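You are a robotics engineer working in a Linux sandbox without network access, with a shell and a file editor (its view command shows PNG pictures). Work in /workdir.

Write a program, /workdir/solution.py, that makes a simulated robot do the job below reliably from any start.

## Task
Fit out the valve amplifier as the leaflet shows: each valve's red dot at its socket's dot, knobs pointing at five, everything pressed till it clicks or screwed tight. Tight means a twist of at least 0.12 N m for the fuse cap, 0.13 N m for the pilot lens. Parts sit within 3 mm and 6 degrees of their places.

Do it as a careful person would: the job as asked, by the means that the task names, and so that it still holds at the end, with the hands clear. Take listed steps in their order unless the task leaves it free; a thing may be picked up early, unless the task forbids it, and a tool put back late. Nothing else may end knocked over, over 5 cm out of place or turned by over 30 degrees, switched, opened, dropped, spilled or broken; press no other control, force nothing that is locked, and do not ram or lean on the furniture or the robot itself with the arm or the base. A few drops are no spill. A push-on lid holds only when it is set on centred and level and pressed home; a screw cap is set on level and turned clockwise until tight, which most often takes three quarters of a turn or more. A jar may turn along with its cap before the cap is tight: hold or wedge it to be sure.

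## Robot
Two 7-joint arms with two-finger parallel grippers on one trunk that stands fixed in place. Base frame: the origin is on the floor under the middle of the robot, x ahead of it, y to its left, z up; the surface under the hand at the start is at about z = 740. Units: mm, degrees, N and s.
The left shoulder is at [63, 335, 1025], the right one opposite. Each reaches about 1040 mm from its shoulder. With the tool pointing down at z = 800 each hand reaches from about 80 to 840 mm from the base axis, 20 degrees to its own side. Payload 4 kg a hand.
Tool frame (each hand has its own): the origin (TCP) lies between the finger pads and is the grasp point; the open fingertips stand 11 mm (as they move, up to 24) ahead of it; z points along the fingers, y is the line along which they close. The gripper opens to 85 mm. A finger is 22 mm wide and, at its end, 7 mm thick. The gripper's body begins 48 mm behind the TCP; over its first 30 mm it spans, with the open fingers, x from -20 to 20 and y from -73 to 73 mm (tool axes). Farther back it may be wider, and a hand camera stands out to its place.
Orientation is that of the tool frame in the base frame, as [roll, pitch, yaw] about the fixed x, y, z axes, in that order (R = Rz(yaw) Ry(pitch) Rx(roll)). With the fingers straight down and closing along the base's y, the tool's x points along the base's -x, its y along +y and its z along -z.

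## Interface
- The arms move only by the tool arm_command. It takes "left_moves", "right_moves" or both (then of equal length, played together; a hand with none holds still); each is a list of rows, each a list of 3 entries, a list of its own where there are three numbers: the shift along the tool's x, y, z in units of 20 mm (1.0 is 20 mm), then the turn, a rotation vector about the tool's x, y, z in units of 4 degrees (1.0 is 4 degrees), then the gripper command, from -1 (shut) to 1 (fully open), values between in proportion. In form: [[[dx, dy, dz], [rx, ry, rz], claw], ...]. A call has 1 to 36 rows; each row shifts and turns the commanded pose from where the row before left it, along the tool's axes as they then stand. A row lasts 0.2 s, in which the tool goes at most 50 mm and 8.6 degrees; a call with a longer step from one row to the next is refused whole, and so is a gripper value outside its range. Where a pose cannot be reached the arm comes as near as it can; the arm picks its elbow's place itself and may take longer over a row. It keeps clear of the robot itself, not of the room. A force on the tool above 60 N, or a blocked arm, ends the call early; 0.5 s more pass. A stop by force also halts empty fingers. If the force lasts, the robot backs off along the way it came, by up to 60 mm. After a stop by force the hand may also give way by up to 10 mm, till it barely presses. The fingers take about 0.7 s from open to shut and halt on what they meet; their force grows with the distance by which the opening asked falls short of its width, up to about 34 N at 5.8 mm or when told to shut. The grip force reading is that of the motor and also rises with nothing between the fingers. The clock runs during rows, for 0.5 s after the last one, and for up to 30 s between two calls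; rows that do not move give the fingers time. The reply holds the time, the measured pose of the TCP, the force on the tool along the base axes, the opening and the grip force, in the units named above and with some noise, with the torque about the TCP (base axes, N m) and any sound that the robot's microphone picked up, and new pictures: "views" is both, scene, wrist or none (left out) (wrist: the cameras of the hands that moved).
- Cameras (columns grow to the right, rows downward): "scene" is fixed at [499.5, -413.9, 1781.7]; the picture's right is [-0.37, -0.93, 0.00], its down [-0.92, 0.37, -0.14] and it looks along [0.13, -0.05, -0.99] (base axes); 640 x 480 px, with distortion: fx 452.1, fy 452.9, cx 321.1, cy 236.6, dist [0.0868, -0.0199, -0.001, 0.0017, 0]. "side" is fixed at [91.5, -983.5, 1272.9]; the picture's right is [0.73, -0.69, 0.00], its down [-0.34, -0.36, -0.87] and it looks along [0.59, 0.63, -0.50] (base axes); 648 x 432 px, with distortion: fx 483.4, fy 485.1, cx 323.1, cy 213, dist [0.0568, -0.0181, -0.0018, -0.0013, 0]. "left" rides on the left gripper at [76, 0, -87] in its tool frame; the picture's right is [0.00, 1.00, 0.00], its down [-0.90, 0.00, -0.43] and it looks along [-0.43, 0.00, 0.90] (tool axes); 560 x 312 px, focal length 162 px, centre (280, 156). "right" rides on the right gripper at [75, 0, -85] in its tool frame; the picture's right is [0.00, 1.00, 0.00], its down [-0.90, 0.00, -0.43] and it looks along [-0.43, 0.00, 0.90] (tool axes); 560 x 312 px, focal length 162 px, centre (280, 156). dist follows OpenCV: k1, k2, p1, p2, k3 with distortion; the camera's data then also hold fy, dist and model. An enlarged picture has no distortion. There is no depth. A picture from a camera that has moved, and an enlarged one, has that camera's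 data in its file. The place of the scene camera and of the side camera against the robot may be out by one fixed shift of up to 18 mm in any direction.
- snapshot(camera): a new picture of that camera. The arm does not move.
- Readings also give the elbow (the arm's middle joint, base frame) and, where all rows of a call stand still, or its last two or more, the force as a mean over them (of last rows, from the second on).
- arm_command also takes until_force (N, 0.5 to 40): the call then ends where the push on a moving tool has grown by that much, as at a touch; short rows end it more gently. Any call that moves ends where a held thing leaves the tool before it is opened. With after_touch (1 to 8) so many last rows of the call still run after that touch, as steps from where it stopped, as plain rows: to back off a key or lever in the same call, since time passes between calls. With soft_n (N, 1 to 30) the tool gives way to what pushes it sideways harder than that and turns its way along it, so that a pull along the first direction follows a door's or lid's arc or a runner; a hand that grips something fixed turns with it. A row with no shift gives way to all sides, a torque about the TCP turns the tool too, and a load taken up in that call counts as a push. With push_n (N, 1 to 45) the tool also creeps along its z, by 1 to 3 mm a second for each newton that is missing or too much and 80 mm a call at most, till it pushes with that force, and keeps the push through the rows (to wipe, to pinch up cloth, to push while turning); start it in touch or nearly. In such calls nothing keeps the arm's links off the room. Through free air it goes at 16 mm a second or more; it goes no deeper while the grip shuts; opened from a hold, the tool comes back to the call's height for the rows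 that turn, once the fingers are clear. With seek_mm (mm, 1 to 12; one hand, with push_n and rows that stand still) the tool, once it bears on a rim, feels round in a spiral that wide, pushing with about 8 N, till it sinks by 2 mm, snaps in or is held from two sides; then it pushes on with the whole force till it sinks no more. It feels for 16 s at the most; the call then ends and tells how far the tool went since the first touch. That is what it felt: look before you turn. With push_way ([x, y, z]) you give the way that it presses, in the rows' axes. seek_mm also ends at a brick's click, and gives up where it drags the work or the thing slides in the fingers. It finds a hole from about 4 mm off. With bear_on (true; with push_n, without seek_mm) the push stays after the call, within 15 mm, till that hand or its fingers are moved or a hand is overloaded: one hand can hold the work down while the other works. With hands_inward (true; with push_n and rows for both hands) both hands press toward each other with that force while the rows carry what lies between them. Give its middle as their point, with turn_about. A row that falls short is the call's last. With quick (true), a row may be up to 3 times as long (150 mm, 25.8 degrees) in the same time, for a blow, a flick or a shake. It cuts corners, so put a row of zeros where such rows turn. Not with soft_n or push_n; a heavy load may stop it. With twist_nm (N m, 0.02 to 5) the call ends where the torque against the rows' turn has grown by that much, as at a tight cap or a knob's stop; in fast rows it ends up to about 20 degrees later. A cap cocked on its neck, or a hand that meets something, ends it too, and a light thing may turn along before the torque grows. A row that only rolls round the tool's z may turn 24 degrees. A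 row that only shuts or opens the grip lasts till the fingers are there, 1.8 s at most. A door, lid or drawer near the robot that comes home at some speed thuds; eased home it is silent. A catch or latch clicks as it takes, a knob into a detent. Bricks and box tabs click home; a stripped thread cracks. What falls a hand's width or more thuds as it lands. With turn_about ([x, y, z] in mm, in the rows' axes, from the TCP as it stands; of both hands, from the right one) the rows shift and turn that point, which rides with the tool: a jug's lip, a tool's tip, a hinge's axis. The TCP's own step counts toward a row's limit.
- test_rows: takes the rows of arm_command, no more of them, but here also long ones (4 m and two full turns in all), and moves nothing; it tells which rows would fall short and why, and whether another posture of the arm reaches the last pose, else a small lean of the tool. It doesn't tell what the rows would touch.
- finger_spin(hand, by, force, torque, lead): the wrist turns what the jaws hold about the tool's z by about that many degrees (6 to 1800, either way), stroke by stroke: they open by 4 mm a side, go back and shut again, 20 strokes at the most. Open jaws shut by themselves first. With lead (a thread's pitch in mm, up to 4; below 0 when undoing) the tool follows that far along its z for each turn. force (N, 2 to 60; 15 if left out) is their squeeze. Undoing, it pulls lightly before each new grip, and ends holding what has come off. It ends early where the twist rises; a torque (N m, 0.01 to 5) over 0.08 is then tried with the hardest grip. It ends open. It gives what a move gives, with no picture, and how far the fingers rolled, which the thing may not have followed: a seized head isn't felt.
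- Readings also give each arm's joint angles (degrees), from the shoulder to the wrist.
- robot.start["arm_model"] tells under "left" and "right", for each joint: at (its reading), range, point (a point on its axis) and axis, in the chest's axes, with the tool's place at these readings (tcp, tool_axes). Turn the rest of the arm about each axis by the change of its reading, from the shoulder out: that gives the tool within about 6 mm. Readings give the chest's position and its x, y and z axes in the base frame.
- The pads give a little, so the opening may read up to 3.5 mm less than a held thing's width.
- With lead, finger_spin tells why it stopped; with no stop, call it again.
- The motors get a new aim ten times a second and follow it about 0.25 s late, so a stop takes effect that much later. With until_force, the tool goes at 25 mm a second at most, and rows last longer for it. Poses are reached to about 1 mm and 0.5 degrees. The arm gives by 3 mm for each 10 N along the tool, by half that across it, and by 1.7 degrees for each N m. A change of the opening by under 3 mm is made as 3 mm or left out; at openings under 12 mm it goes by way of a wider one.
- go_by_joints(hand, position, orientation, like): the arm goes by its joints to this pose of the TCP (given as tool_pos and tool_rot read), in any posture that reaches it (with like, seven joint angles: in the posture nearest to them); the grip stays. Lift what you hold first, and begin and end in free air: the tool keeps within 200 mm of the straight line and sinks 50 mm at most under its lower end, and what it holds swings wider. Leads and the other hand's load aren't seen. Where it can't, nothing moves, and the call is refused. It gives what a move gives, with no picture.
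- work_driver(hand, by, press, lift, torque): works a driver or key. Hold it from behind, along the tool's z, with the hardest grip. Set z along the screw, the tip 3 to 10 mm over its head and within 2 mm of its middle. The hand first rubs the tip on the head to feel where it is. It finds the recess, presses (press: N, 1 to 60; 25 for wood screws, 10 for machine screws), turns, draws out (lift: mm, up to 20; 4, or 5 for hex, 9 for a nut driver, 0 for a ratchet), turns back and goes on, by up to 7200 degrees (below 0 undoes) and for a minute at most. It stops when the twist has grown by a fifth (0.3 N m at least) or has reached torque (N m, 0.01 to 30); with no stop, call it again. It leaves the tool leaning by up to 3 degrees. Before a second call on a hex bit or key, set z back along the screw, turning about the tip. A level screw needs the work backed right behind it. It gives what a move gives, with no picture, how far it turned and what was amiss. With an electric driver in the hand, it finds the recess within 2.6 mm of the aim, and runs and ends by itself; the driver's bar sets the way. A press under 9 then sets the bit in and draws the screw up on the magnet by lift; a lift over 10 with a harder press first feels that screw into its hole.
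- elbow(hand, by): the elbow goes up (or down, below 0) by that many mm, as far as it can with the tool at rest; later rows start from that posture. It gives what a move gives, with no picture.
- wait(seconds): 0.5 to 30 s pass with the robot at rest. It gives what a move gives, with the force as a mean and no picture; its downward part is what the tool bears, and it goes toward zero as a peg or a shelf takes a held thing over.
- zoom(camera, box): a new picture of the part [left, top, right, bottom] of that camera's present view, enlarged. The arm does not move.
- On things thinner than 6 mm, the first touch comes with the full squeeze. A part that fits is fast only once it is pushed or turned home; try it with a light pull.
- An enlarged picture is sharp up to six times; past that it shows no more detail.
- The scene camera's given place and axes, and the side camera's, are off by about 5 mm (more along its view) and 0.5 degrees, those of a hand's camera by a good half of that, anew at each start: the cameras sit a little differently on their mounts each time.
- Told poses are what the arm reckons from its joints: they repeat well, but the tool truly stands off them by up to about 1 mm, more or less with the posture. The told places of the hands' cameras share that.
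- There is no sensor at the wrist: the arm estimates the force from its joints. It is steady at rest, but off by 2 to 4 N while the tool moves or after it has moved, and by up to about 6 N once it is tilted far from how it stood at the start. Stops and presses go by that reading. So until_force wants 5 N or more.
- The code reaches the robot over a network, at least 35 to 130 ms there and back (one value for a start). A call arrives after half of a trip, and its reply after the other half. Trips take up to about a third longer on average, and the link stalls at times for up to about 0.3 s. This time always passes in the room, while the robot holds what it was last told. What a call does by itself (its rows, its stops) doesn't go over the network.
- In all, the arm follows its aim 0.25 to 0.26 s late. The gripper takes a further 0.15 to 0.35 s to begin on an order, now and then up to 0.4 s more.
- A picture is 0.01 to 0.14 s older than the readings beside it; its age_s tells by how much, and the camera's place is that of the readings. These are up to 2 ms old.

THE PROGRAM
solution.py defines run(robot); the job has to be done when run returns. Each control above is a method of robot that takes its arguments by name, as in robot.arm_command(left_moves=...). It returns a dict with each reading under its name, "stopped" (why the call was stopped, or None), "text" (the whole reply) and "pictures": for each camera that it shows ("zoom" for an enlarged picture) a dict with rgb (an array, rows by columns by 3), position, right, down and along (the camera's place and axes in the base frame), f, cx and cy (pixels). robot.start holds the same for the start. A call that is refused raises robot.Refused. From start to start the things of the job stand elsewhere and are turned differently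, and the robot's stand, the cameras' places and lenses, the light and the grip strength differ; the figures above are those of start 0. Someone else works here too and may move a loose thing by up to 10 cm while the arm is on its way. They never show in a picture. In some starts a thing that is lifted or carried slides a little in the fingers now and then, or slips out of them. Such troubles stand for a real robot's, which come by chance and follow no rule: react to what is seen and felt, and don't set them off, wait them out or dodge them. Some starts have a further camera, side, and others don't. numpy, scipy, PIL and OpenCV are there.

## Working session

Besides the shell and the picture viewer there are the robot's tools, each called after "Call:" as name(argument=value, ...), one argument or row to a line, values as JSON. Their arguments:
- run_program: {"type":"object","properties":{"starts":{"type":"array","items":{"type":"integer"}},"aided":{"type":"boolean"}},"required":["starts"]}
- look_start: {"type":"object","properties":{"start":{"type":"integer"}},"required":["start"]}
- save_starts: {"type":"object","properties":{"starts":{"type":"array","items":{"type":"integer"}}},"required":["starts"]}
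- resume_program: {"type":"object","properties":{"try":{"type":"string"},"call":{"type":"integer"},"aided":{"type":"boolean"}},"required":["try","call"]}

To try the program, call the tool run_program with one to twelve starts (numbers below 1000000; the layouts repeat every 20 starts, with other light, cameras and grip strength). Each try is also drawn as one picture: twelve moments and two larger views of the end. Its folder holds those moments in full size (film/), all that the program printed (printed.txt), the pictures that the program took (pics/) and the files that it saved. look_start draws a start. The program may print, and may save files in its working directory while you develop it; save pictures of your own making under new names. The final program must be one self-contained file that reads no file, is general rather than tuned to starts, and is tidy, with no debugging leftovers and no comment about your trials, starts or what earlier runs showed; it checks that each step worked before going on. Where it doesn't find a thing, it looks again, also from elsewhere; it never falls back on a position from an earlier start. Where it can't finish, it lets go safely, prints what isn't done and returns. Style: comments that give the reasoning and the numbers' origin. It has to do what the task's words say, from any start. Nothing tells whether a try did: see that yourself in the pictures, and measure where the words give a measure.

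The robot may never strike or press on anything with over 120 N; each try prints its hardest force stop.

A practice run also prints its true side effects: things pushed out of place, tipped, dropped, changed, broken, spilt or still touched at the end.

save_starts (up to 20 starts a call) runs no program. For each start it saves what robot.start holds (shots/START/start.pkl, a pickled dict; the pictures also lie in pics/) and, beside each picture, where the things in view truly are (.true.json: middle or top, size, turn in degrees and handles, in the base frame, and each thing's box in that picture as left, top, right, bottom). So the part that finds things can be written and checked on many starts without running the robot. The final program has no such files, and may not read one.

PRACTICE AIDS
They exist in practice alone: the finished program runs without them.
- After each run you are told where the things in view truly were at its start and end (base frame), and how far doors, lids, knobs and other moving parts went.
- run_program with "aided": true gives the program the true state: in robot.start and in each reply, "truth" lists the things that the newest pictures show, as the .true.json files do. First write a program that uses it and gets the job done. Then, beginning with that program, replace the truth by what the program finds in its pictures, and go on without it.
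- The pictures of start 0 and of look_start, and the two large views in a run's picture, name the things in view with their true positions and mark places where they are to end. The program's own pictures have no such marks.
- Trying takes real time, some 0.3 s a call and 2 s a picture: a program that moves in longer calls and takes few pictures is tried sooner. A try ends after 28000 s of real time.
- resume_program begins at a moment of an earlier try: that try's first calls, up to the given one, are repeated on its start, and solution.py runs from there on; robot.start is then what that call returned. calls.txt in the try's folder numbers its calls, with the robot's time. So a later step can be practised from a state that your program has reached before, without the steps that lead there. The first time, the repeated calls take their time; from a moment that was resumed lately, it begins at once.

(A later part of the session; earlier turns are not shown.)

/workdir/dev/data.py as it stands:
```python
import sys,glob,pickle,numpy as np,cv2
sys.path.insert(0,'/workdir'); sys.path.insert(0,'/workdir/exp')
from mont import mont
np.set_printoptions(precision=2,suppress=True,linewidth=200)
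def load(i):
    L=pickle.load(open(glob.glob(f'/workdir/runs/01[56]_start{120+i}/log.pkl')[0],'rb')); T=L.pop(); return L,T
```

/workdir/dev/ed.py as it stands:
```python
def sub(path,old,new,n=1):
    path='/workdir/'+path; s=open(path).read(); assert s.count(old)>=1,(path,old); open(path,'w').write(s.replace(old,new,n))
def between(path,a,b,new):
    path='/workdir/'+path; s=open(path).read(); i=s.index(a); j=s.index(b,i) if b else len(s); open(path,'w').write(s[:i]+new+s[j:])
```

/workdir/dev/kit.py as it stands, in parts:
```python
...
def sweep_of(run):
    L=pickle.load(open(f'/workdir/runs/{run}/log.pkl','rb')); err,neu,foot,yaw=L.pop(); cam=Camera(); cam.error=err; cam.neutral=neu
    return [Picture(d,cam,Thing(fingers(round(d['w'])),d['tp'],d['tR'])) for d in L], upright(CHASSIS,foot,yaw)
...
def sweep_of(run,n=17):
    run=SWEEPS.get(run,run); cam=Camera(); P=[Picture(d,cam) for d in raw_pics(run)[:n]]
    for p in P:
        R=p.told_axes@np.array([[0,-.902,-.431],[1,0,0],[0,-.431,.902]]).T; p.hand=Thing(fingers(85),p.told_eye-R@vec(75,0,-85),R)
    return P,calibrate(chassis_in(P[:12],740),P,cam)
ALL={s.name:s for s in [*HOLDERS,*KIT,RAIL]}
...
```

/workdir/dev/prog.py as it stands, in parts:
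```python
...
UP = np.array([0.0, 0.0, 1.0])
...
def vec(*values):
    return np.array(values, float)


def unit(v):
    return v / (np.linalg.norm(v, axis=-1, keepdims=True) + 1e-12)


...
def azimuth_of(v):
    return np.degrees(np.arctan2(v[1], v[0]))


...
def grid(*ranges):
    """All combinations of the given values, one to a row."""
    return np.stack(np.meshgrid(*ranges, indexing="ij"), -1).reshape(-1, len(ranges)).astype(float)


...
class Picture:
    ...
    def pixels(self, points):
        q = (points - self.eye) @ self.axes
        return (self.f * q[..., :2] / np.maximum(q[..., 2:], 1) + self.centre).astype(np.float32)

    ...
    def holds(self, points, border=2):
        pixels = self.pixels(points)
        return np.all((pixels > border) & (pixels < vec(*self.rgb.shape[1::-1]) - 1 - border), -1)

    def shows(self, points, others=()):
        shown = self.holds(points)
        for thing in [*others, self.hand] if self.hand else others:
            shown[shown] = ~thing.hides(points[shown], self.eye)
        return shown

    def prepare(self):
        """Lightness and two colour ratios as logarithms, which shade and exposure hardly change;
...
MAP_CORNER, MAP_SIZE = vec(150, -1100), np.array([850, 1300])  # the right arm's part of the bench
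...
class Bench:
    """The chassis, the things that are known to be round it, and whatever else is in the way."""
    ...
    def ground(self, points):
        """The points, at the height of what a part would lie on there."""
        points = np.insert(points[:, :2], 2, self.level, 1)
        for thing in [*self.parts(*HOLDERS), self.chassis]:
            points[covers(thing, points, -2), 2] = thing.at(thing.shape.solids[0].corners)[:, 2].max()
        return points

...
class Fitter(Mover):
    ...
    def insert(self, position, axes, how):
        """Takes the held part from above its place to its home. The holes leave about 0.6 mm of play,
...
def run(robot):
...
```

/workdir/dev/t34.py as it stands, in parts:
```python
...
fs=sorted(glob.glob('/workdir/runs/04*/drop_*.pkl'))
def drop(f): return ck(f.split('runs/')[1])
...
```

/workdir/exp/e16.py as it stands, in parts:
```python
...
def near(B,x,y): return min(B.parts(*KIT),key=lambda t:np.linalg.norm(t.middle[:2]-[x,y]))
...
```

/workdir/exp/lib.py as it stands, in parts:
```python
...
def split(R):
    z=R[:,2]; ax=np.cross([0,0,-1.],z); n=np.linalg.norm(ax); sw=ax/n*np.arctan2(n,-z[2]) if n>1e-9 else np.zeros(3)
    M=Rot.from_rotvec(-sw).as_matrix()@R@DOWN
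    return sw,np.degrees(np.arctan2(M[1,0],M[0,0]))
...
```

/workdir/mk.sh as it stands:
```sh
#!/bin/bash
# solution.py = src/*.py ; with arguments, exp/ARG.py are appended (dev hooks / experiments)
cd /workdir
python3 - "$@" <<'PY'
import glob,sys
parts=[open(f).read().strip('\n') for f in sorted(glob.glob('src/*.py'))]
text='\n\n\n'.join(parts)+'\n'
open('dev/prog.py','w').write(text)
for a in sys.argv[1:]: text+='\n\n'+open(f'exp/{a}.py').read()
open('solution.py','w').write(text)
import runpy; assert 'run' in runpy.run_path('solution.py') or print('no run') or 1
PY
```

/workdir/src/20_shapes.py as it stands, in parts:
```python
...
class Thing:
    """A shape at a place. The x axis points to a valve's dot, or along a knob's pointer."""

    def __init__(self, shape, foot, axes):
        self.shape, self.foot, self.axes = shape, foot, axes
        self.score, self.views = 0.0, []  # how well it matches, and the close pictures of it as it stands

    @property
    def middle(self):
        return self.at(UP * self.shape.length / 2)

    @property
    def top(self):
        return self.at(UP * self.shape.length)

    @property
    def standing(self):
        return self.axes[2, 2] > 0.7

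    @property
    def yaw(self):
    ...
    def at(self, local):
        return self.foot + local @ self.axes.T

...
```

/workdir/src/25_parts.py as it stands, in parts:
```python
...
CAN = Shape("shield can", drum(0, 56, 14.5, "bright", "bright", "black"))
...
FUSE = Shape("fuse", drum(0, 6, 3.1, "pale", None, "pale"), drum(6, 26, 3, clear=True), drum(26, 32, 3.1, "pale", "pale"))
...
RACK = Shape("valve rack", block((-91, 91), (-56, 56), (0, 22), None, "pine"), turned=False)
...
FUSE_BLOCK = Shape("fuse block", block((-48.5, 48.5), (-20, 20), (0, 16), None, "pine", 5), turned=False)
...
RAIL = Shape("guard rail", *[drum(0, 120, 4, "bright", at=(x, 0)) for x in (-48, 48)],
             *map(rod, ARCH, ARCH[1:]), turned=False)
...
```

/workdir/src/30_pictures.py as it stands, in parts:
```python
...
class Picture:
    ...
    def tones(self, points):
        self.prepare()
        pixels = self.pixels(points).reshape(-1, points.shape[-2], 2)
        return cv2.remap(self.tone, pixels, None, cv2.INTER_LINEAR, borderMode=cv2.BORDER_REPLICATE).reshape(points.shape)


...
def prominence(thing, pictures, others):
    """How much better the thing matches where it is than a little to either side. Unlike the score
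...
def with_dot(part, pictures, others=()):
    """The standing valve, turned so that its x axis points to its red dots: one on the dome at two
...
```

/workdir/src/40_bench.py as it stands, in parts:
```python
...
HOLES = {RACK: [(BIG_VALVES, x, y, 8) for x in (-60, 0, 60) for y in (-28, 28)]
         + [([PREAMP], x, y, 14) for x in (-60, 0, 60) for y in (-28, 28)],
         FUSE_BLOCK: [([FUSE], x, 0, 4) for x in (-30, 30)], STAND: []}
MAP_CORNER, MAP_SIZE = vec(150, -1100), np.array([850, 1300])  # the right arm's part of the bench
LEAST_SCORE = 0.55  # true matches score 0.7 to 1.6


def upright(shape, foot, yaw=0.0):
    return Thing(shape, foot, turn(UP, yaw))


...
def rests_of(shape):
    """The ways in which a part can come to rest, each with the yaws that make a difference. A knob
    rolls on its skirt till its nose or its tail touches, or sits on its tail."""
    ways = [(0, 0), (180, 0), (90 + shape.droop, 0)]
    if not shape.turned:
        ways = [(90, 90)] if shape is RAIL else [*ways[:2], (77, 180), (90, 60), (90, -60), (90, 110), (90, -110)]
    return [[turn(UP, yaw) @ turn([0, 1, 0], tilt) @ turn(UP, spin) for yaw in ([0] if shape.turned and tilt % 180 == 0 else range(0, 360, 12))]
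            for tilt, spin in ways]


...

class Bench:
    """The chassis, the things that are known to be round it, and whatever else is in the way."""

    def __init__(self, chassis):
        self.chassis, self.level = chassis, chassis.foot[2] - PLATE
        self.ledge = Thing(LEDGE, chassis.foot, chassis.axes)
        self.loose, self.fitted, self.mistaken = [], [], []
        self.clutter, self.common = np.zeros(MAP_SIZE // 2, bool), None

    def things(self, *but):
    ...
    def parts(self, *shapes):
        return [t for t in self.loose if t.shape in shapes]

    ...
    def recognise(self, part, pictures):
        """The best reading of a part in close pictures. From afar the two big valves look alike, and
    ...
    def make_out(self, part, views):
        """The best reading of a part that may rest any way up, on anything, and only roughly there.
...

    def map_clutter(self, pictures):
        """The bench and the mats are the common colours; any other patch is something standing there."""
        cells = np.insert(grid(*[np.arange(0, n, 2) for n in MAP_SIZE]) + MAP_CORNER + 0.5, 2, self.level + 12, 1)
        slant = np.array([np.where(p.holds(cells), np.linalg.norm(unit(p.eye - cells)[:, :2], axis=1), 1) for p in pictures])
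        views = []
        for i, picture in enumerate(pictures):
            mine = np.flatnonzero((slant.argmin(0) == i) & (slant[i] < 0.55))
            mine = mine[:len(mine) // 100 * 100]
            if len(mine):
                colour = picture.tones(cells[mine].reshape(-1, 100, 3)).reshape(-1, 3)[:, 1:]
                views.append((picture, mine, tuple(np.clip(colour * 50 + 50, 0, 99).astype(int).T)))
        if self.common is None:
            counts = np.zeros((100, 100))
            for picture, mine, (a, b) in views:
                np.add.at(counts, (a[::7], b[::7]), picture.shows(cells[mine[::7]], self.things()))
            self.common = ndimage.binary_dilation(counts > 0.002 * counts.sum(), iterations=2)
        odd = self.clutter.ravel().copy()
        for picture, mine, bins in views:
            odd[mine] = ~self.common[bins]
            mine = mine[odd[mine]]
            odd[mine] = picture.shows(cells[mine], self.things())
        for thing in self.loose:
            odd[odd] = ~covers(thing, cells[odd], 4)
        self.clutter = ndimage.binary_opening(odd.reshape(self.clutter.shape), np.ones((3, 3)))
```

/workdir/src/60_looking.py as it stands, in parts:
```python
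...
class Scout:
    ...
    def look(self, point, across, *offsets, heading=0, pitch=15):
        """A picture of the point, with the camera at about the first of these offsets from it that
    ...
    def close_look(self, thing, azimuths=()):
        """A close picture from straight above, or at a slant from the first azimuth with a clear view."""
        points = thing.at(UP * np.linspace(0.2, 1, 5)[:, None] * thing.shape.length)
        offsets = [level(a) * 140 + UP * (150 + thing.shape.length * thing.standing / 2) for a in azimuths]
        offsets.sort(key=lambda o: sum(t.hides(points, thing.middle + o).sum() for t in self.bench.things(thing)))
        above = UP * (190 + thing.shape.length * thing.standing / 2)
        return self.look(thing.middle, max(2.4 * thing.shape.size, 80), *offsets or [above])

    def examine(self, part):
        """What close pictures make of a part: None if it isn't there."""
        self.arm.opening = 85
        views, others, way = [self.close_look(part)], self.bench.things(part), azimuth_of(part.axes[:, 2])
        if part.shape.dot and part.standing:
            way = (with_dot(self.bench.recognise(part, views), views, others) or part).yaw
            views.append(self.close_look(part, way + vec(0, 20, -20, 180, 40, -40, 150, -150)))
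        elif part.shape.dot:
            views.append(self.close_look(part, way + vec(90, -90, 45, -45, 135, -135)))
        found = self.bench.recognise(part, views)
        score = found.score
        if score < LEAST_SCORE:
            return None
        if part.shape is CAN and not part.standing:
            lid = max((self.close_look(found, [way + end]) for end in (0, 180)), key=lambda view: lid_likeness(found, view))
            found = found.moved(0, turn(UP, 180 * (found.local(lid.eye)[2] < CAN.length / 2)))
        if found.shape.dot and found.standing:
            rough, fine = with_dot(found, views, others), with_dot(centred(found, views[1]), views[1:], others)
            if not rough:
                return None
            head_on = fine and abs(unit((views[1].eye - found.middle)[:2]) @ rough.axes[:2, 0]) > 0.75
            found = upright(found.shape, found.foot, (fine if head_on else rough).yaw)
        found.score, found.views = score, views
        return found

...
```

```bash
cd /workdir; ls runs | tail -42 | tr '\n' ' '; echo; grep -l "left the tool" runs/*/log.txt runs/*/calls.txt 2>/dev/null | tr '\n' ' '; echo; for f in $(grep -l "left the tool" runs/03*/log.txt); do echo $f; grep -B4 -A3 "left the tool" $f | cut -c1-220 | head -24; done; cat dev/kit.py dev/t34.py dev/t36.py
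```

```text
021_start147 021_start148 021_start149 021_start150 021_start151 022_start152 022_start153 022_start154 022_start155 022_start156 022_start157 022_start158 022_start159 022_start160 023_start161 023_start162 024_start161 024_start162 025_start162 026_start180 027_start180 028_start180 029_start180 030_start180 031_start180 032_start180 033_start180 034_start180 035_start180 036_start180 037_start163 037_start165 038_start163 038_start165 039_start164 039_start167 039_start168 039_start169 040_start181 040_start182 040_start183 040_start186 
runs/010_start0/log.txt runs/039_start164/log.txt runs/040_start181/log.txt runs/040_start182/log.txt runs/040_start183/log.txt runs/040_start186/log.txt 
runs/039_start164/log.txt
 796 689 > fit_part knob [ 674.6 -525.3  808.1] yaw-0.0 s0.00
 797 689 > install knob [ 533.6 -573.1  750.6] yaw157.5 s1.70 [T  [-1.6  1.1 -0.6] y67.0 t0] ([-6.  0. 38.], A[-180.  -16.    0.], 12, 32.00) knob [ 674.6 -525.3  808.1] yaw-0.0 s0.00
 797 689 > grasp knob [ 533.6 -573.1  750.6] yaw157.5 s1.70 [T  [-1.6  1.1 -0.6] y67.0 t0] ([-6.  0. 38.], A[-180.  -16.    0.], 12, 32.00)
 799 694       arm_co {'until_force': 8} [ 539.1 -576.   778.3] F [-0.5  0.6  2.1] w 32.0 []
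 801 696       arm_co {} [ 586.4 -557.5  825.8] F [0.3 0.8 0.3] w 0.0 ['stopped in row 11 (right hand): the held thing left the tool; the commanded pose is now the measured one']
 801 696 ! install stopped in row 11 (right hand): the held thing left the tool; the commanded pose is now the measured one
 801 696 > recover stopped in row 11 (right hand): the held thing left the tool; the commanded pose is now the measured one
 802 697 > look_again knob [ 585.1 -551.4  798.1] yaw101.0 s0.00
 804 699 > examine knob [ 594.6 -605.3  750.6] yaw97.2 s1.26 [T  [ 0.4 -0.7 -0.6] y19.0 t180]
 806 702 < examine knob [ 593.4 -602.6  750.6] yaw97.5 s0.88 [T  [ 1.6 -3.4 -0.6] y19.0 t180]
from data import load,mont
import pickle,time,sys
from prog import *
np.set_printoptions(precision=2,suppress=True,linewidth=200)
cal=pickle.load(open('/workdir/dev/cal.pkl','rb'))
BYNAME={'rectifier valve':RECTIFIER,'power valve':POWER,'preamp valve':PREAMP,'shield can':CAN,'pilot bulb':BULB,'fuse':FUSE,'pilot lens':LENS,'fuse cap':CAP,'pointer knob':KNOB}
def setup(i):
    L,T=load(i); cam=Camera(); cam.error=cal[i][:6]; ch=Thing(CHASSIS,cal[i][6:9],turn(UP,cal[i][9]))
    P=[Picture(p,cam) for p in L]
    for p,d in zip(P,L): p.tag=d['tag']; p.thing=d.get('thing')
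    pts=ch.at(np.c_[grid(np.arange(-90,20,6),np.arange(-170,170,6)),np.zeros(19*57)]); c=[]
    for p in P[:12]:
        uv=p.pixels(pts[p.holds(pts)]).round().astype(int); c.append(p.rgb[uv[:,1],uv[:,0]])
    cam.neutral=(np.median(np.concatenate(c),0)+3)*np.exp([-.05,0,.145])
    return P,T,ch
def overlay(p,things,k=2,others=()):
    im=cv2.resize(p.rgb[:,:,::-1],None,fx=k,fy=k,interpolation=cv2.INTER_CUBIC)
    for t in things:
        s=Sight(t,p,[o for o in others if o is not t])
        for u in (p.pixels(t.at(s.edges[:,:3]))+.5)*k-.5: cv2.circle(im,tuple((u*16).astype(int)),12,(0,255,0),-1,cv2.LINE_AA,4)
    return im
def cropped(p,t,n=220,others=(),marg=1.25):
    c=p.pixels(t.middle); k=p.f/((t.middle-p.eye)@p.axes[:,2])*max(t.shape.size,14)*marg*2/n
    M=np.array([[k,0,c[0]-k*n/2],[0,k,c[1]-k*n/2]])
    im=cv2.warpAffine(p.rgb,M,(n,n),flags=cv2.WARP_INVERSE_MAP|cv2.INTER_CUBIC)[:,:,::-1].copy()
    s=Sight(t,p,others)
    for u in (p.pixels(t.at(s.edges[:,:3]))-M[:,2])/k: cv2.circle(im,tuple(map(int,u*16)),8,(0,255,0),-1,cv2.LINE_AA,4)
    cv2.putText(im,'%s %.2f'%(t.shape.name[:8],t.score),(2,12),0,.45,(0,255,255),1)
    return im
def wire(im,p,t,k=1,col=(0,255,0),solids=None):
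    for s in (solids or t.shape.solids):
        c=t.at(s.corners); n=len(c)//2
        for i in range(n):
            for a,b in ((i,(i+1)%n),(n+i,n+(i+1)%n))+(((i,n+i),) if n<9 else ()):
                if min((c[a]-p.eye)@p.axes[:,2],(c[b]-p.eye)@p.axes[:,2])<5: continue
                u=((p.pixels(c[[a,b]])+.5)*k-.5)*16
                if np.abs(u).max()<1e6: cv2.line(im,tuple(map(int,u[0])),tuple(map(int,u[1])),col,1,cv2.LINE_AA,4)
    return im
def big(p,k): return cv2.resize(p.rgb[:,:,::-1],None,fx=k,fy=k,interpolation=cv2.INTER_CUBIC)
DROOP={RECTIFIER:3.5,POWER:2,PREAMP:1}
def lying0(sh,xy,az,z=740):
    R=turn(UP,az)@turn([0,1,0],90+DROOP.get(sh,0)); return Thing(sh,vec(*xy,z+sh.radius-(0.5 if sh in(POWER,RECTIFIER) else 0))-R[:,2]*sh.length/2,R)
def from_truth(t,p,bench):
    sh=BYNAME[t['name']]; c=vec(*t['centre'])+[-.5,-.7,0]
    if t['tilt']>45: H=[lying0(sh,c[:2],a,bench) for a in ((t['yaw']+90,t['yaw']-90) if 'valve' in sh.name else range(0,360,15))]
    else: H=[Thing(sh,vec(*c[:2],t['foot_top_z'][0]-740+bench+(1 if 'valve' in sh.name else 0)),turn(UP,t['yaw']+(90 if sh is KNOB else -90)))]
    H=sorted(H,key=lambda h:-Sight(h,p,()).scores(h.foot[None],h.axes[None],1.5)[0])[:2]
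    return max([fit(h,[p],step=1) for h in H],key=lambda f:f.score)
def sweep_of(run):
    L=pickle.load(open(f'/workdir/runs/{run}/log.pkl','rb')); err,neu,foot,yaw=L.pop(); cam=Camera(); cam.error=err; cam.neutral=neu
    return [Picture(d,cam,Thing(fingers(round(d['w'])),d['tp'],d['tR'])) for d in L], upright(CHASSIS,foot,yaw)
def compare(B,T):
    out=[]; used=set()
    for t in T:
        n=t['name'].replace('glass fuse','fuse')
        if n not in BYNAME: continue
        c=vec(*t['centre']); m=[x for x in B.parts(BYNAME[n]) if np.linalg.norm(x.middle-c)<(10 if 'lens' in n else 5)]
        if not m: out.append('MISS %s %s t%d'%(n,t['centre'],t['tilt']))
        else:
            used.add(id(m[0]))
            if m[0].score<0.75: out.append('low %s %.2f'%(n,m[0].score))
    for x in B.parts(*KIT):
        if id(x) not in used and any(BYNAME.get(t['name'].replace('glass fuse','fuse')) is x.shape for t in T): out.append('EXTRA %s %s %s %.2f'%(x.shape.name,x.middle.round(),x.standing,x.score))
    out+=['none:'+s.name for s in {**HOLDERS,**KIT} if B.missing(s)]
    return out
import glob,json,os
def raw_pics(run):
    out=[]
    for f in sorted(glob.glob(f'/workdir/runs/{run}/pics/*_zoom.json')):
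        d=json.load(open(f)); d['rgb']=cv2.imread(f[:-4]+'png')[:,:,::-1].copy(); out.append(d)
    return out
SWEEPS={int(r.split('start')[-1])%20:os.path.basename(r) for r in glob.glob('/workdir/runs/02[012]_start*')}
def sweep_of(run,n=17):
    run=SWEEPS.get(run,run); cam=Camera(); P=[Picture(d,cam) for d in raw_pics(run)[:n]]
    for p in P:
        R=p.told_axes@np.array([[0,-.902,-.431],[1,0,0],[0,-.431,.902]]).T; p.hand=Thing(fingers(85),p.told_eye-R@vec(75,0,-85),R)
    return P,calibrate(chassis_in(P[:12],740),P,cam)
ALL={s.name:s for s in [*HOLDERS,*KIT,RAIL]}
def bench(i):
    L,cl,foot,yaw=pickle.load(open(f'/workdir/dev/bench{i}.pkl','rb')); B=Bench(upright(CHASSIS,foot,yaw)); B.clutter=cl
    B.loose=[Thing(ALL[n],f,a) for n,f,a,s in L]; return B
class FakeRobot:
    def __init__(s,i=0): s.start=pickle.load(open(f'/workdir/shots/{i}/start.pkl','rb'))
import prog as _p
def ck(path):
    g=vars(_p); src=open('/workdir/exp/dev.py').read()
    if 'restore' not in g: exec(src,g)
    return g['restore'](glob.glob('/workdir/runs/'+path)[0])
from kit import *
import prog as _p
fs=sorted(glob.glob('/workdir/runs/04*/drop_*.pkl'))
def drop(f): return ck(f.split('runs/')[1])
if __name__=='__main__':
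  rows=[]
  for f in fs:
    name,T,P,things=drop(f)
    if sys.argv[1:] and not any(a in name for a in sys.argv[1:]): continue
    ims=[cv2.resize(p.rgb[:,:,::-1],(373,208),interpolation=cv2.INTER_AREA) for p in P[:4]]
    cv2.putText(ims[0],f.split('start')[1]+' '+name,(2,12),0,.45,(0,255,255),1)
    while len(ims)<4: ims.append(0*ims[0])
    rows.append(np.hstack(ims))
  cv2.imwrite('/workdir/v/a.png',np.vstack(rows))
from t34 import *
import prog
def mk(things):
    B=Bench(things[0]); B.loose=things[2:]; return B
rng=np.random.default_rng(0); ims=[]
for f in fs:
    name,T,P,things=drop(f)
    if len(P)<4: continue
    B=mk(things); c=vec(*T[0]['centre']); sh=ALL[name]
    t0=time.time(); g=upright(sh,c+vec(*rng.uniform(-10,10,2),0)-UP*sh.length/2); r=B.make_out(g,P[1:])
    print(f.split('start')[1],name,'T',c,T[0]['tilt'],'| err',r.middle-c,'tilt %.0f s %.2f prom %.2f  %.0fs'%(angle_between(r.axes[:,2],UP),r.score,prominence(r,P[1:],B.things()),time.time()-t0))
    ims.append(cropped(P[2],r,200))
    if 'f' in sys.argv:
        o=[]
        for s2 in (POWER,PREAMP,CAN,KNOB,LENS,CAP,BULB,FUSE):
            if s2 is sh: continue
            r=B.make_out(upright(s2,c-UP*s2.length/2),P[1:]); o.append('%s %.2f/%.2f'%(s2.name[:7],r.score,prominence(r,P[1:],B.things())))
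        print('      ',' '.join(o))
while len(ims)%7: ims.append(0*ims[0])
cv2.imwrite('/workdir/v/a.png',np.vstack([np.hstack(ims[i:i+7]) for i in range(0,len(ims),7)]))
```

```bash
cd /workdir/dev; cat > t37.py <<'E'
from t34 import *
import prog
def mk(things):
    B=Bench(things[0]); B.loose=things[2:]; return B
def busy(B,pictures,thr=0.1):
    cells = B.ground(grid(*[np.arange(0, n, 2) for n in MAP_SIZE]) + MAP_CORNER + 0.5) + 3*UP
    slant = np.array([np.where(p.holds(cells), np.linalg.norm(unit(p.eye - cells)[:, :2], axis=1), 1) for p in pictures])
    E=np.zeros(len(cells)); S=np.zeros(len(cells),bool)
    for i,p in enumerate(pictures):
        mine=np.flatnonzero((slant.argmin(0)==i)&(slant[i]<0.75)); p.prepare()
        t=p.tone*np.float32([1,2,2])
        e=np.linalg.norm(cv2.morphologyEx(t,cv2.MORPH_GRADIENT,np.ones((3,3))),axis=-1)
        u=np.rint(p.pixels(cells[mine])).astype(int); E[mine]=e[u[:,1],u[:,0]]; S[mine]=p.shows(cells[mine],B.things())
    return E.reshape(MAP_SIZE//2),S.reshape(MAP_SIZE//2)
if __name__=='__main__':
  ims=[]
  for f in fs[int(sys.argv[1]):int(sys.argv[2])]:
    name,T,P,things=drop(f)
    if not T: continue
    B=mk(things); t0=time.time(); E,S=busy(B,P[:1]); c=((vec(*T[0]['centre'])[:2]-MAP_CORNER)/2).astype(int)
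    im=cv2.cvtColor(np.uint8(np.clip(E*600,0,255)),cv2.COLOR_GRAY2BGR); im[~ndimage.binary_erosion(S,iterations=2),0]=160
    cv2.circle(im,(int(c[1]),int(c[0])),30,(0,255,0),1)
    m=((P[0].eye[:2]-MAP_CORNER)/2).astype(int); im=np.pad(im,((150,150),(150,150),(0,0)))[m[0]+50:m[0]+250,m[1]:m[1]+300][::-1,::-1].copy()
    cv2.putText(im,name,(2,12),0,.45,(0,255,255),1); ims.append(im); print(name,time.time()-t0,np.percentile(E[S],[50,80,90]))
  while len(ims)%4: ims.append(0*ims[0])
  cv2.imwrite('/workdir/v/a.png',np.vstack([np.hstack(ims[i:i+4]) for i in range(0,len(ims),4)]))
E
python3 t37.py 0 16
```

```text
preamp valve 2.174715042114258 [0.1 0.2 0.4]
preamp valve 0.9331502914428711 [0.  0.1 0.2]
shield can 0.9566125869750977 [0.  0.1 0.1]
fuse 1.6286838054656982 [0.1 0.1 0.2]
power valve 1.5398788452148438 [0.1 0.1 0.3]
power valve 0.8282721042633057 [0.1 0.1 0.1]
preamp valve 1.7013816833496094 [0.1 0.2 0.4]
preamp valve 0.8898398876190186 [0.1 0.1 0.1]
preamp valve 1.7515885829925537 [0.1 0.2 0.4]
preamp valve 1.2435479164123535 [0.1 0.1 0.1]
shield can 1.2473149299621582 [0.1 0.1 0.1]
fuse 1.331878662109375 [0.1 0.1 0.1]
knob 1.0203683376312256 [0.1 0.1 0.1]
knob 0.825103759765625 [0.1 0.1 0.2]
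```

View /workdir/v/a.png

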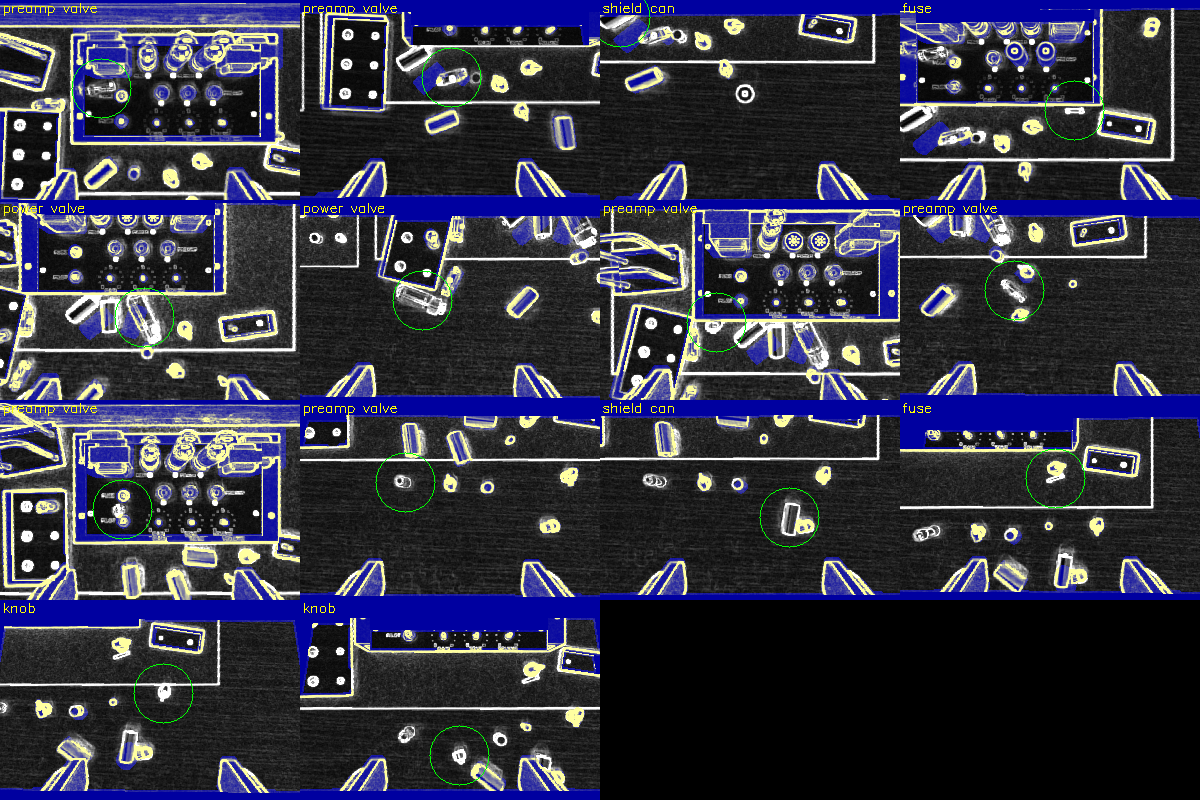

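```bash
cd /workdir; cp -r src src_bak1; cd dev; cat ed.py; cat > e1.py <<'E'
from ed import *
sub('src/20_shapes.py','''self.score, self.views = 0.0, []  # how well it matches, and the close pictures of it as it stands''','''self.score, self.checked = 0.0, False  # how well it matches, and whether that was seen from close by''')
sub('src/40_bench.py','''LEAST_SCORE = 0.55  # true matches score 0.7 to 1.6
''','''MAP_CELLS = grid(*[np.arange(0, n, 2) for n in MAP_SIZE]) + MAP_CORNER + 0.5
LEAST_SCORE = 0.55  # true matches score 0.7 to 1.6
''')
sub('src/40_bench.py','''    ways = [(0, 0), (180, 0), (90 + shape.droop, 0)]
    if not shape.turned:
        ways = [(90, 90)] if shape is RAIL else [*ways[:2], (77, 180), (90, 60), (90, -60), (90, 110), (90, -110)]
''','''    sides = [(90 + shape.droop, 0)] if shape.turned else [(77, 180), (90, 60), (90, -60), (90, 110), (90, -110)]
    ways = [(90, 90)] if shape is RAIL else [(0, 0), *[(180, 0)] * (shape is not FUSE), *sides]
''')
sub('src/40_bench.py','''class Bench:
''','''def steepest_views(cells, pictures, limit):
    """Each picture with the cells that it looks down on more steeply than the others do, and than the limit (a sine)."""
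    slant = np.array([np.where(p.holds(cells), np.linalg.norm(unit(p.eye - cells)[:, :2], axis=1), 1) for p in pictures])
    best = np.where(slant.min(0) < limit, slant.argmin(0), -1)
    return [(p, np.flatnonzero(best == i)) for i, p in enumerate(pictures) if np.sum(best == i) > 100]


class Bench:
''')
sub('src/40_bench.py','''self.clutter, self.common = np.zeros(MAP_SIZE // 2, bool), None''','''self.clutter = np.zeros(MAP_SIZE // 2, bool)
        self.common = self.marks = None  # the bench's colours and the edges on it, as first seen''')
between('src/40_bench.py','''        cells = np.insert(grid(*[np.arange(0, n, 2) for n in MAP_SIZE])''','''        if self.common is None:''','''        cells, views = np.insert(MAP_CELLS, 2, self.level + 12, 1), []
        for picture, mine in steepest_views(cells, pictures, 0.55):
            mine = mine[:len(mine) // 100 * 100]
            colour = picture.tones(cells[mine].reshape(-1, 100, 3)).reshape(-1, 3)[:, 1:]
            views.append((picture, mine, tuple(np.clip(colour * 50 + 50, 0, 99).astype(int).T)))
''')
sub('src/40_bench.py','''            self.common = ndimage.binary_dilation(counts > 0.002 * counts.sum(), iterations=2)
''','''            self.common = ndimage.binary_dilation(counts > 0.002 * counts.sum(), iterations=2)
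            self.marks = ndimage.binary_dilation(self.edges_in(pictures, 0), iterations=2)
''')
sub('src/40_bench.py','''    def map_clutter(self''','''    def edges_in(self, pictures, border):
        """The cells of the bench, the plate and the holders that show an edge, but for those within
        `border` cells of a known thing or a holder's hole."""
        cells, (edges, bare) = self.ground(MAP_CELLS) + 3 * UP, np.zeros((2, len(MAP_CELLS)), bool)
        for picture, mine in steepest_views(cells, pictures, 0.75):
            picture.prepare()
            jumps = np.linalg.norm(cv2.morphologyEx(picture.tone, cv2.MORPH_GRADIENT, np.ones((3, 3))) * [1, 2, 2], axis=-1)
            jumps = jumps[tuple(np.int32(picture.pixels(cells[mine]) + 0.5).T[::-1])]
            edges[mine] = jumps > 0.12 + 2 * np.median(jumps)  # the median is the picture's grain
            bare[mine] = picture.shows(cells[mine], self.things())
        for holder in self.parts(RACK, FUSE_BLOCK):
            for shapes, *place in HOLES[holder.shape]:
                bare &= np.linalg.norm(MAP_CELLS - holder.at(vec(*place))[:2], axis=1) > 0.75 * shapes[0].radius
        return (edges.reshape(MAP_SIZE // 2) & ndimage.minimum_filter(bare.reshape(MAP_SIZE // 2), 2 * border + 1))

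    def novelties(self, shape, pictures, near):
        """Guesses at a part that has fallen: the patches of new edges, those first that are of its
        size and near the point."""
        edges = self.edges_in(pictures, 2) & ~self.marks
        labels, count = ndimage.label(ndimage.binary_dilation(edges, iterations=2 + 4 * (shape is RAIL)))
        areas = ndimage.sum(edges, labels, np.arange(count) + 1)
        middles = 2 * np.reshape(ndimage.center_of_mass(edges, labels, np.arange(count) + 1), (-1, 2)) + MAP_CORNER
        misfit = np.abs(np.log(areas / (0.3 * shape.length * shape.radius ** 0.5 + shape.size ** 1.4)))
        costs = misfit + np.linalg.norm(middles - near[:2], axis=1) / 150
        return [upright(shape, self.ground(middles[i:i + 1])[0]) for i in np.argsort(costs) if areas[i] > 8]

    def map_clutter(self''')
E
python3 e1.py; cd ..; ./mk.sh dev job; cd dev; cat > t38.py <<'E'
from t34 import *
def mk(things):
    B=Bench(things[0]); B.loose=things[2:]; return B
M={}
for f in fs:
    name,T,P,things=drop(f); run=f.split('/')[-2]
    if not T: continue
    B=mk(things)
    if run not in M:
        S,ch=sweep_of(run,19); M[run]=ndimage.binary_dilation(B.edges_in(S[:12],0),iterations=2)
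    B.marks=M[run]; c=vec(*T[0]['centre']); sh=ALL[name]; t0=time.time()
    N=B.novelties(sh,P[:1],P[0].eye); d=[np.linalg.norm((n.foot-c)[:2]) for n in N]
    edges=B.edges_in(P[:1],2)&~B.marks; k=((c[:2]-MAP_CORNER)/2).astype(int); r=int(sh.size/2+4)
    print(run[-3:],name,c,'tilt',T[0]['tilt'],'n',len(N),'rank',int(np.argmin(d)) if N else None,'err %.0f'%min(d+[999]),'area',edges[k[0]-r:k[0]+r,k[1]-r:k[1]+r].sum(),'exp %.0f'%(0.3*sh.length*sh.radius**.5+sh.size**1.4),'from %.0f'%np.linalg.norm((c-P[0].eye)[:2]))
E
python3 t38.py
```

```text
def sub(path,old,new,n=1):
    path='/workdir/'+path; s=open(path).read(); assert s.count(old)>=1,(path,old); open(path,'w').write(s.replace(old,new,n))
def between(path,a,b,new):
    path='/workdir/'+path; s=open(path).read(); i=s.index(a); j=s.index(b,i) if b else len(s); open(path,'w').write(s[:i]+new+s[j:])
181 preamp valve [ 742. -349.  804.] tilt 91 n 10 rank 1 err 5 area 94 exp 164 from 99
181 preamp valve [ 581. -394.  750.] tilt 91 n 7 rank 0 err 3 area 134 exp 164 from 44
181 shield can [ 619. -320.  754.] tilt 90 n 5 rank 2 err 14 area 247 exp 189 from 305
181 fuse [ 630. -630.  743.] tilt 90 n 8 rank 0 err 1 area 106 exp 67 from 56
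182 power valve [ 597. -527.  756.] tilt 91 n 9 rank 0 err 16 area 597 exp 366 from 36
182 power valve [ 447. -225.  756.] tilt 92 n 8 rank 0 err 9 area 389 exp 366 from 54
182 preamp valve [ 634. -342.  768.] tilt 0 n 13 rank 0 err 11 area 156 exp 164 from 80
182 preamp valve [ 463. -565.  750.] tilt 91 n 9 rank 0 err 3 area 211 exp 164 from 73
183 preamp valve [ 701. -387.  822.] tilt 0 n 11 rank 0 err 7 area 82 exp 164 from 59
183 preamp valve [ 484. -392.  765.] tilt 179 n 4 rank 0 err 9 area 106 exp 164 from 92
183 shield can [ 412. -649.  754.] tilt 90 n 7 rank 0 err 2 area 243 exp 189 from 88
183 fuse [ 589. -633.  743.] tilt 90 n 10 rank 0 err 3 area 66 exp 67 from 43
183 knob [ 513. -718.  750.] tilt 0 n 10 rank 0 err 3 area 81 exp 95 from 31
183 knob [ 437. -492.  755.] tilt 77 n 9 rank 2 err 3 area 147 exp 95 from 115
186 power valve [ 467. -443.  756.] tilt 92 n 8 rank 0 err 29 area 385 exp 366 from 24
186 shield can [ 448. -712.  754.] tilt 90 n 4 rank 0 err 7 area 252 exp 189 from 167
186 pilot bulb [ 523. -617.  752.] tilt 0 n 6 rank 0 err 4 area 29 exp 55 from 41
186 fuse [ 692. -479.  810.] tilt 0 n 14 rank 5 err 191 area 0 exp 67 from 68
```

```bash
cd /workdir/dev; cat > e2.py <<'E'
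from ed import *
sub('src/40_bench.py','''        misfit = np.abs(np.log(areas / (0.3 * shape.length * shape.radius ** 0.5 + shape.size ** 1.4)))
        costs = misfit + np.linalg.norm(middles - near[:2], axis=1) / 150
''','''        costs = np.abs(np.log(areas / shape.size ** 1.5)) + np.linalg.norm(middles - near[:2], axis=1) / 150
''')
sub('src/40_bench.py','''        return (edges.reshape(MAP_SIZE // 2) & ndimage.minimum_filter(bare.reshape(MAP_SIZE // 2), 2 * border + 1))''','''        return edges.reshape(MAP_SIZE // 2) & ndimage.minimum_filter(bare.reshape(MAP_SIZE // 2), 2 * border + 1)''')
sub('src/20_shapes.py','''    @property
    def yaw(self):''','''    @property
    def inverted(self):
        return self.axes[2, 2] < -0.7

    @property
    def yaw(self):''')
between('src/60_looking.py','''    def examine(self, part):''',None,'''    def study(self, part):
        """What pictures from all round make of a part that has fallen or been pushed: None if it isn't there."""
        bench, others = self.bench, self.bench.things(part, self.bench.ledge)
        self.arm.opening = 85
        views = [self.look(part.middle, 2.4 * part.shape.size + 60, (190 + part.shape.length / 2) * UP)]
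        rough = bench.make_out(part, views, others)
        views += [self.close_look(rough or part, way + vec(0, 25, -25, 50, -50), 30) for way in (180, 60, -60)]
        readings = [bench.make_out(part, views, others)] + [bench.recognise(part, views)] * ordinary(part)
        found = max(filter(None, readings), key=lambda t: t.score + 0.1 * (t is not readings[0]), default=None)
        if found and found.score > LEAST_SCORE - 0.1 and prominence(found, views, others) > 0.25:
            found.checked = True
            return found
        return None

    def examine(self, part, thoroughly=False):
        """What close pictures make of a part: None if it isn't there."""
        if thoroughly or not ordinary(part):
            found = self.study(part)
            if found and (found.standing and found.shape.dot or found.shape is CAN and ordinary(found)):
                return self.particulars(found, self.bench.things(part))
            return found
        return self.particulars(part, self.bench.things(part))

    def particulars(self, part, others):
        """The place of a part that stands or lies, with a valve's dot and the closed end of a can."""
        self.arm.opening = 85
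        views, way = [self.close_look(part)], azimuth_of(part.axes[:, 2])
        if part.shape.dot and part.standing:
            way = (with_dot(self.bench.recognise(part, views), views, others) or part).yaw
            views.append(self.close_look(part, way + vec(0, 20, -20, 180, 40, -40, 150, -150)))
''')
E
echo
```

```text
(no output)
```

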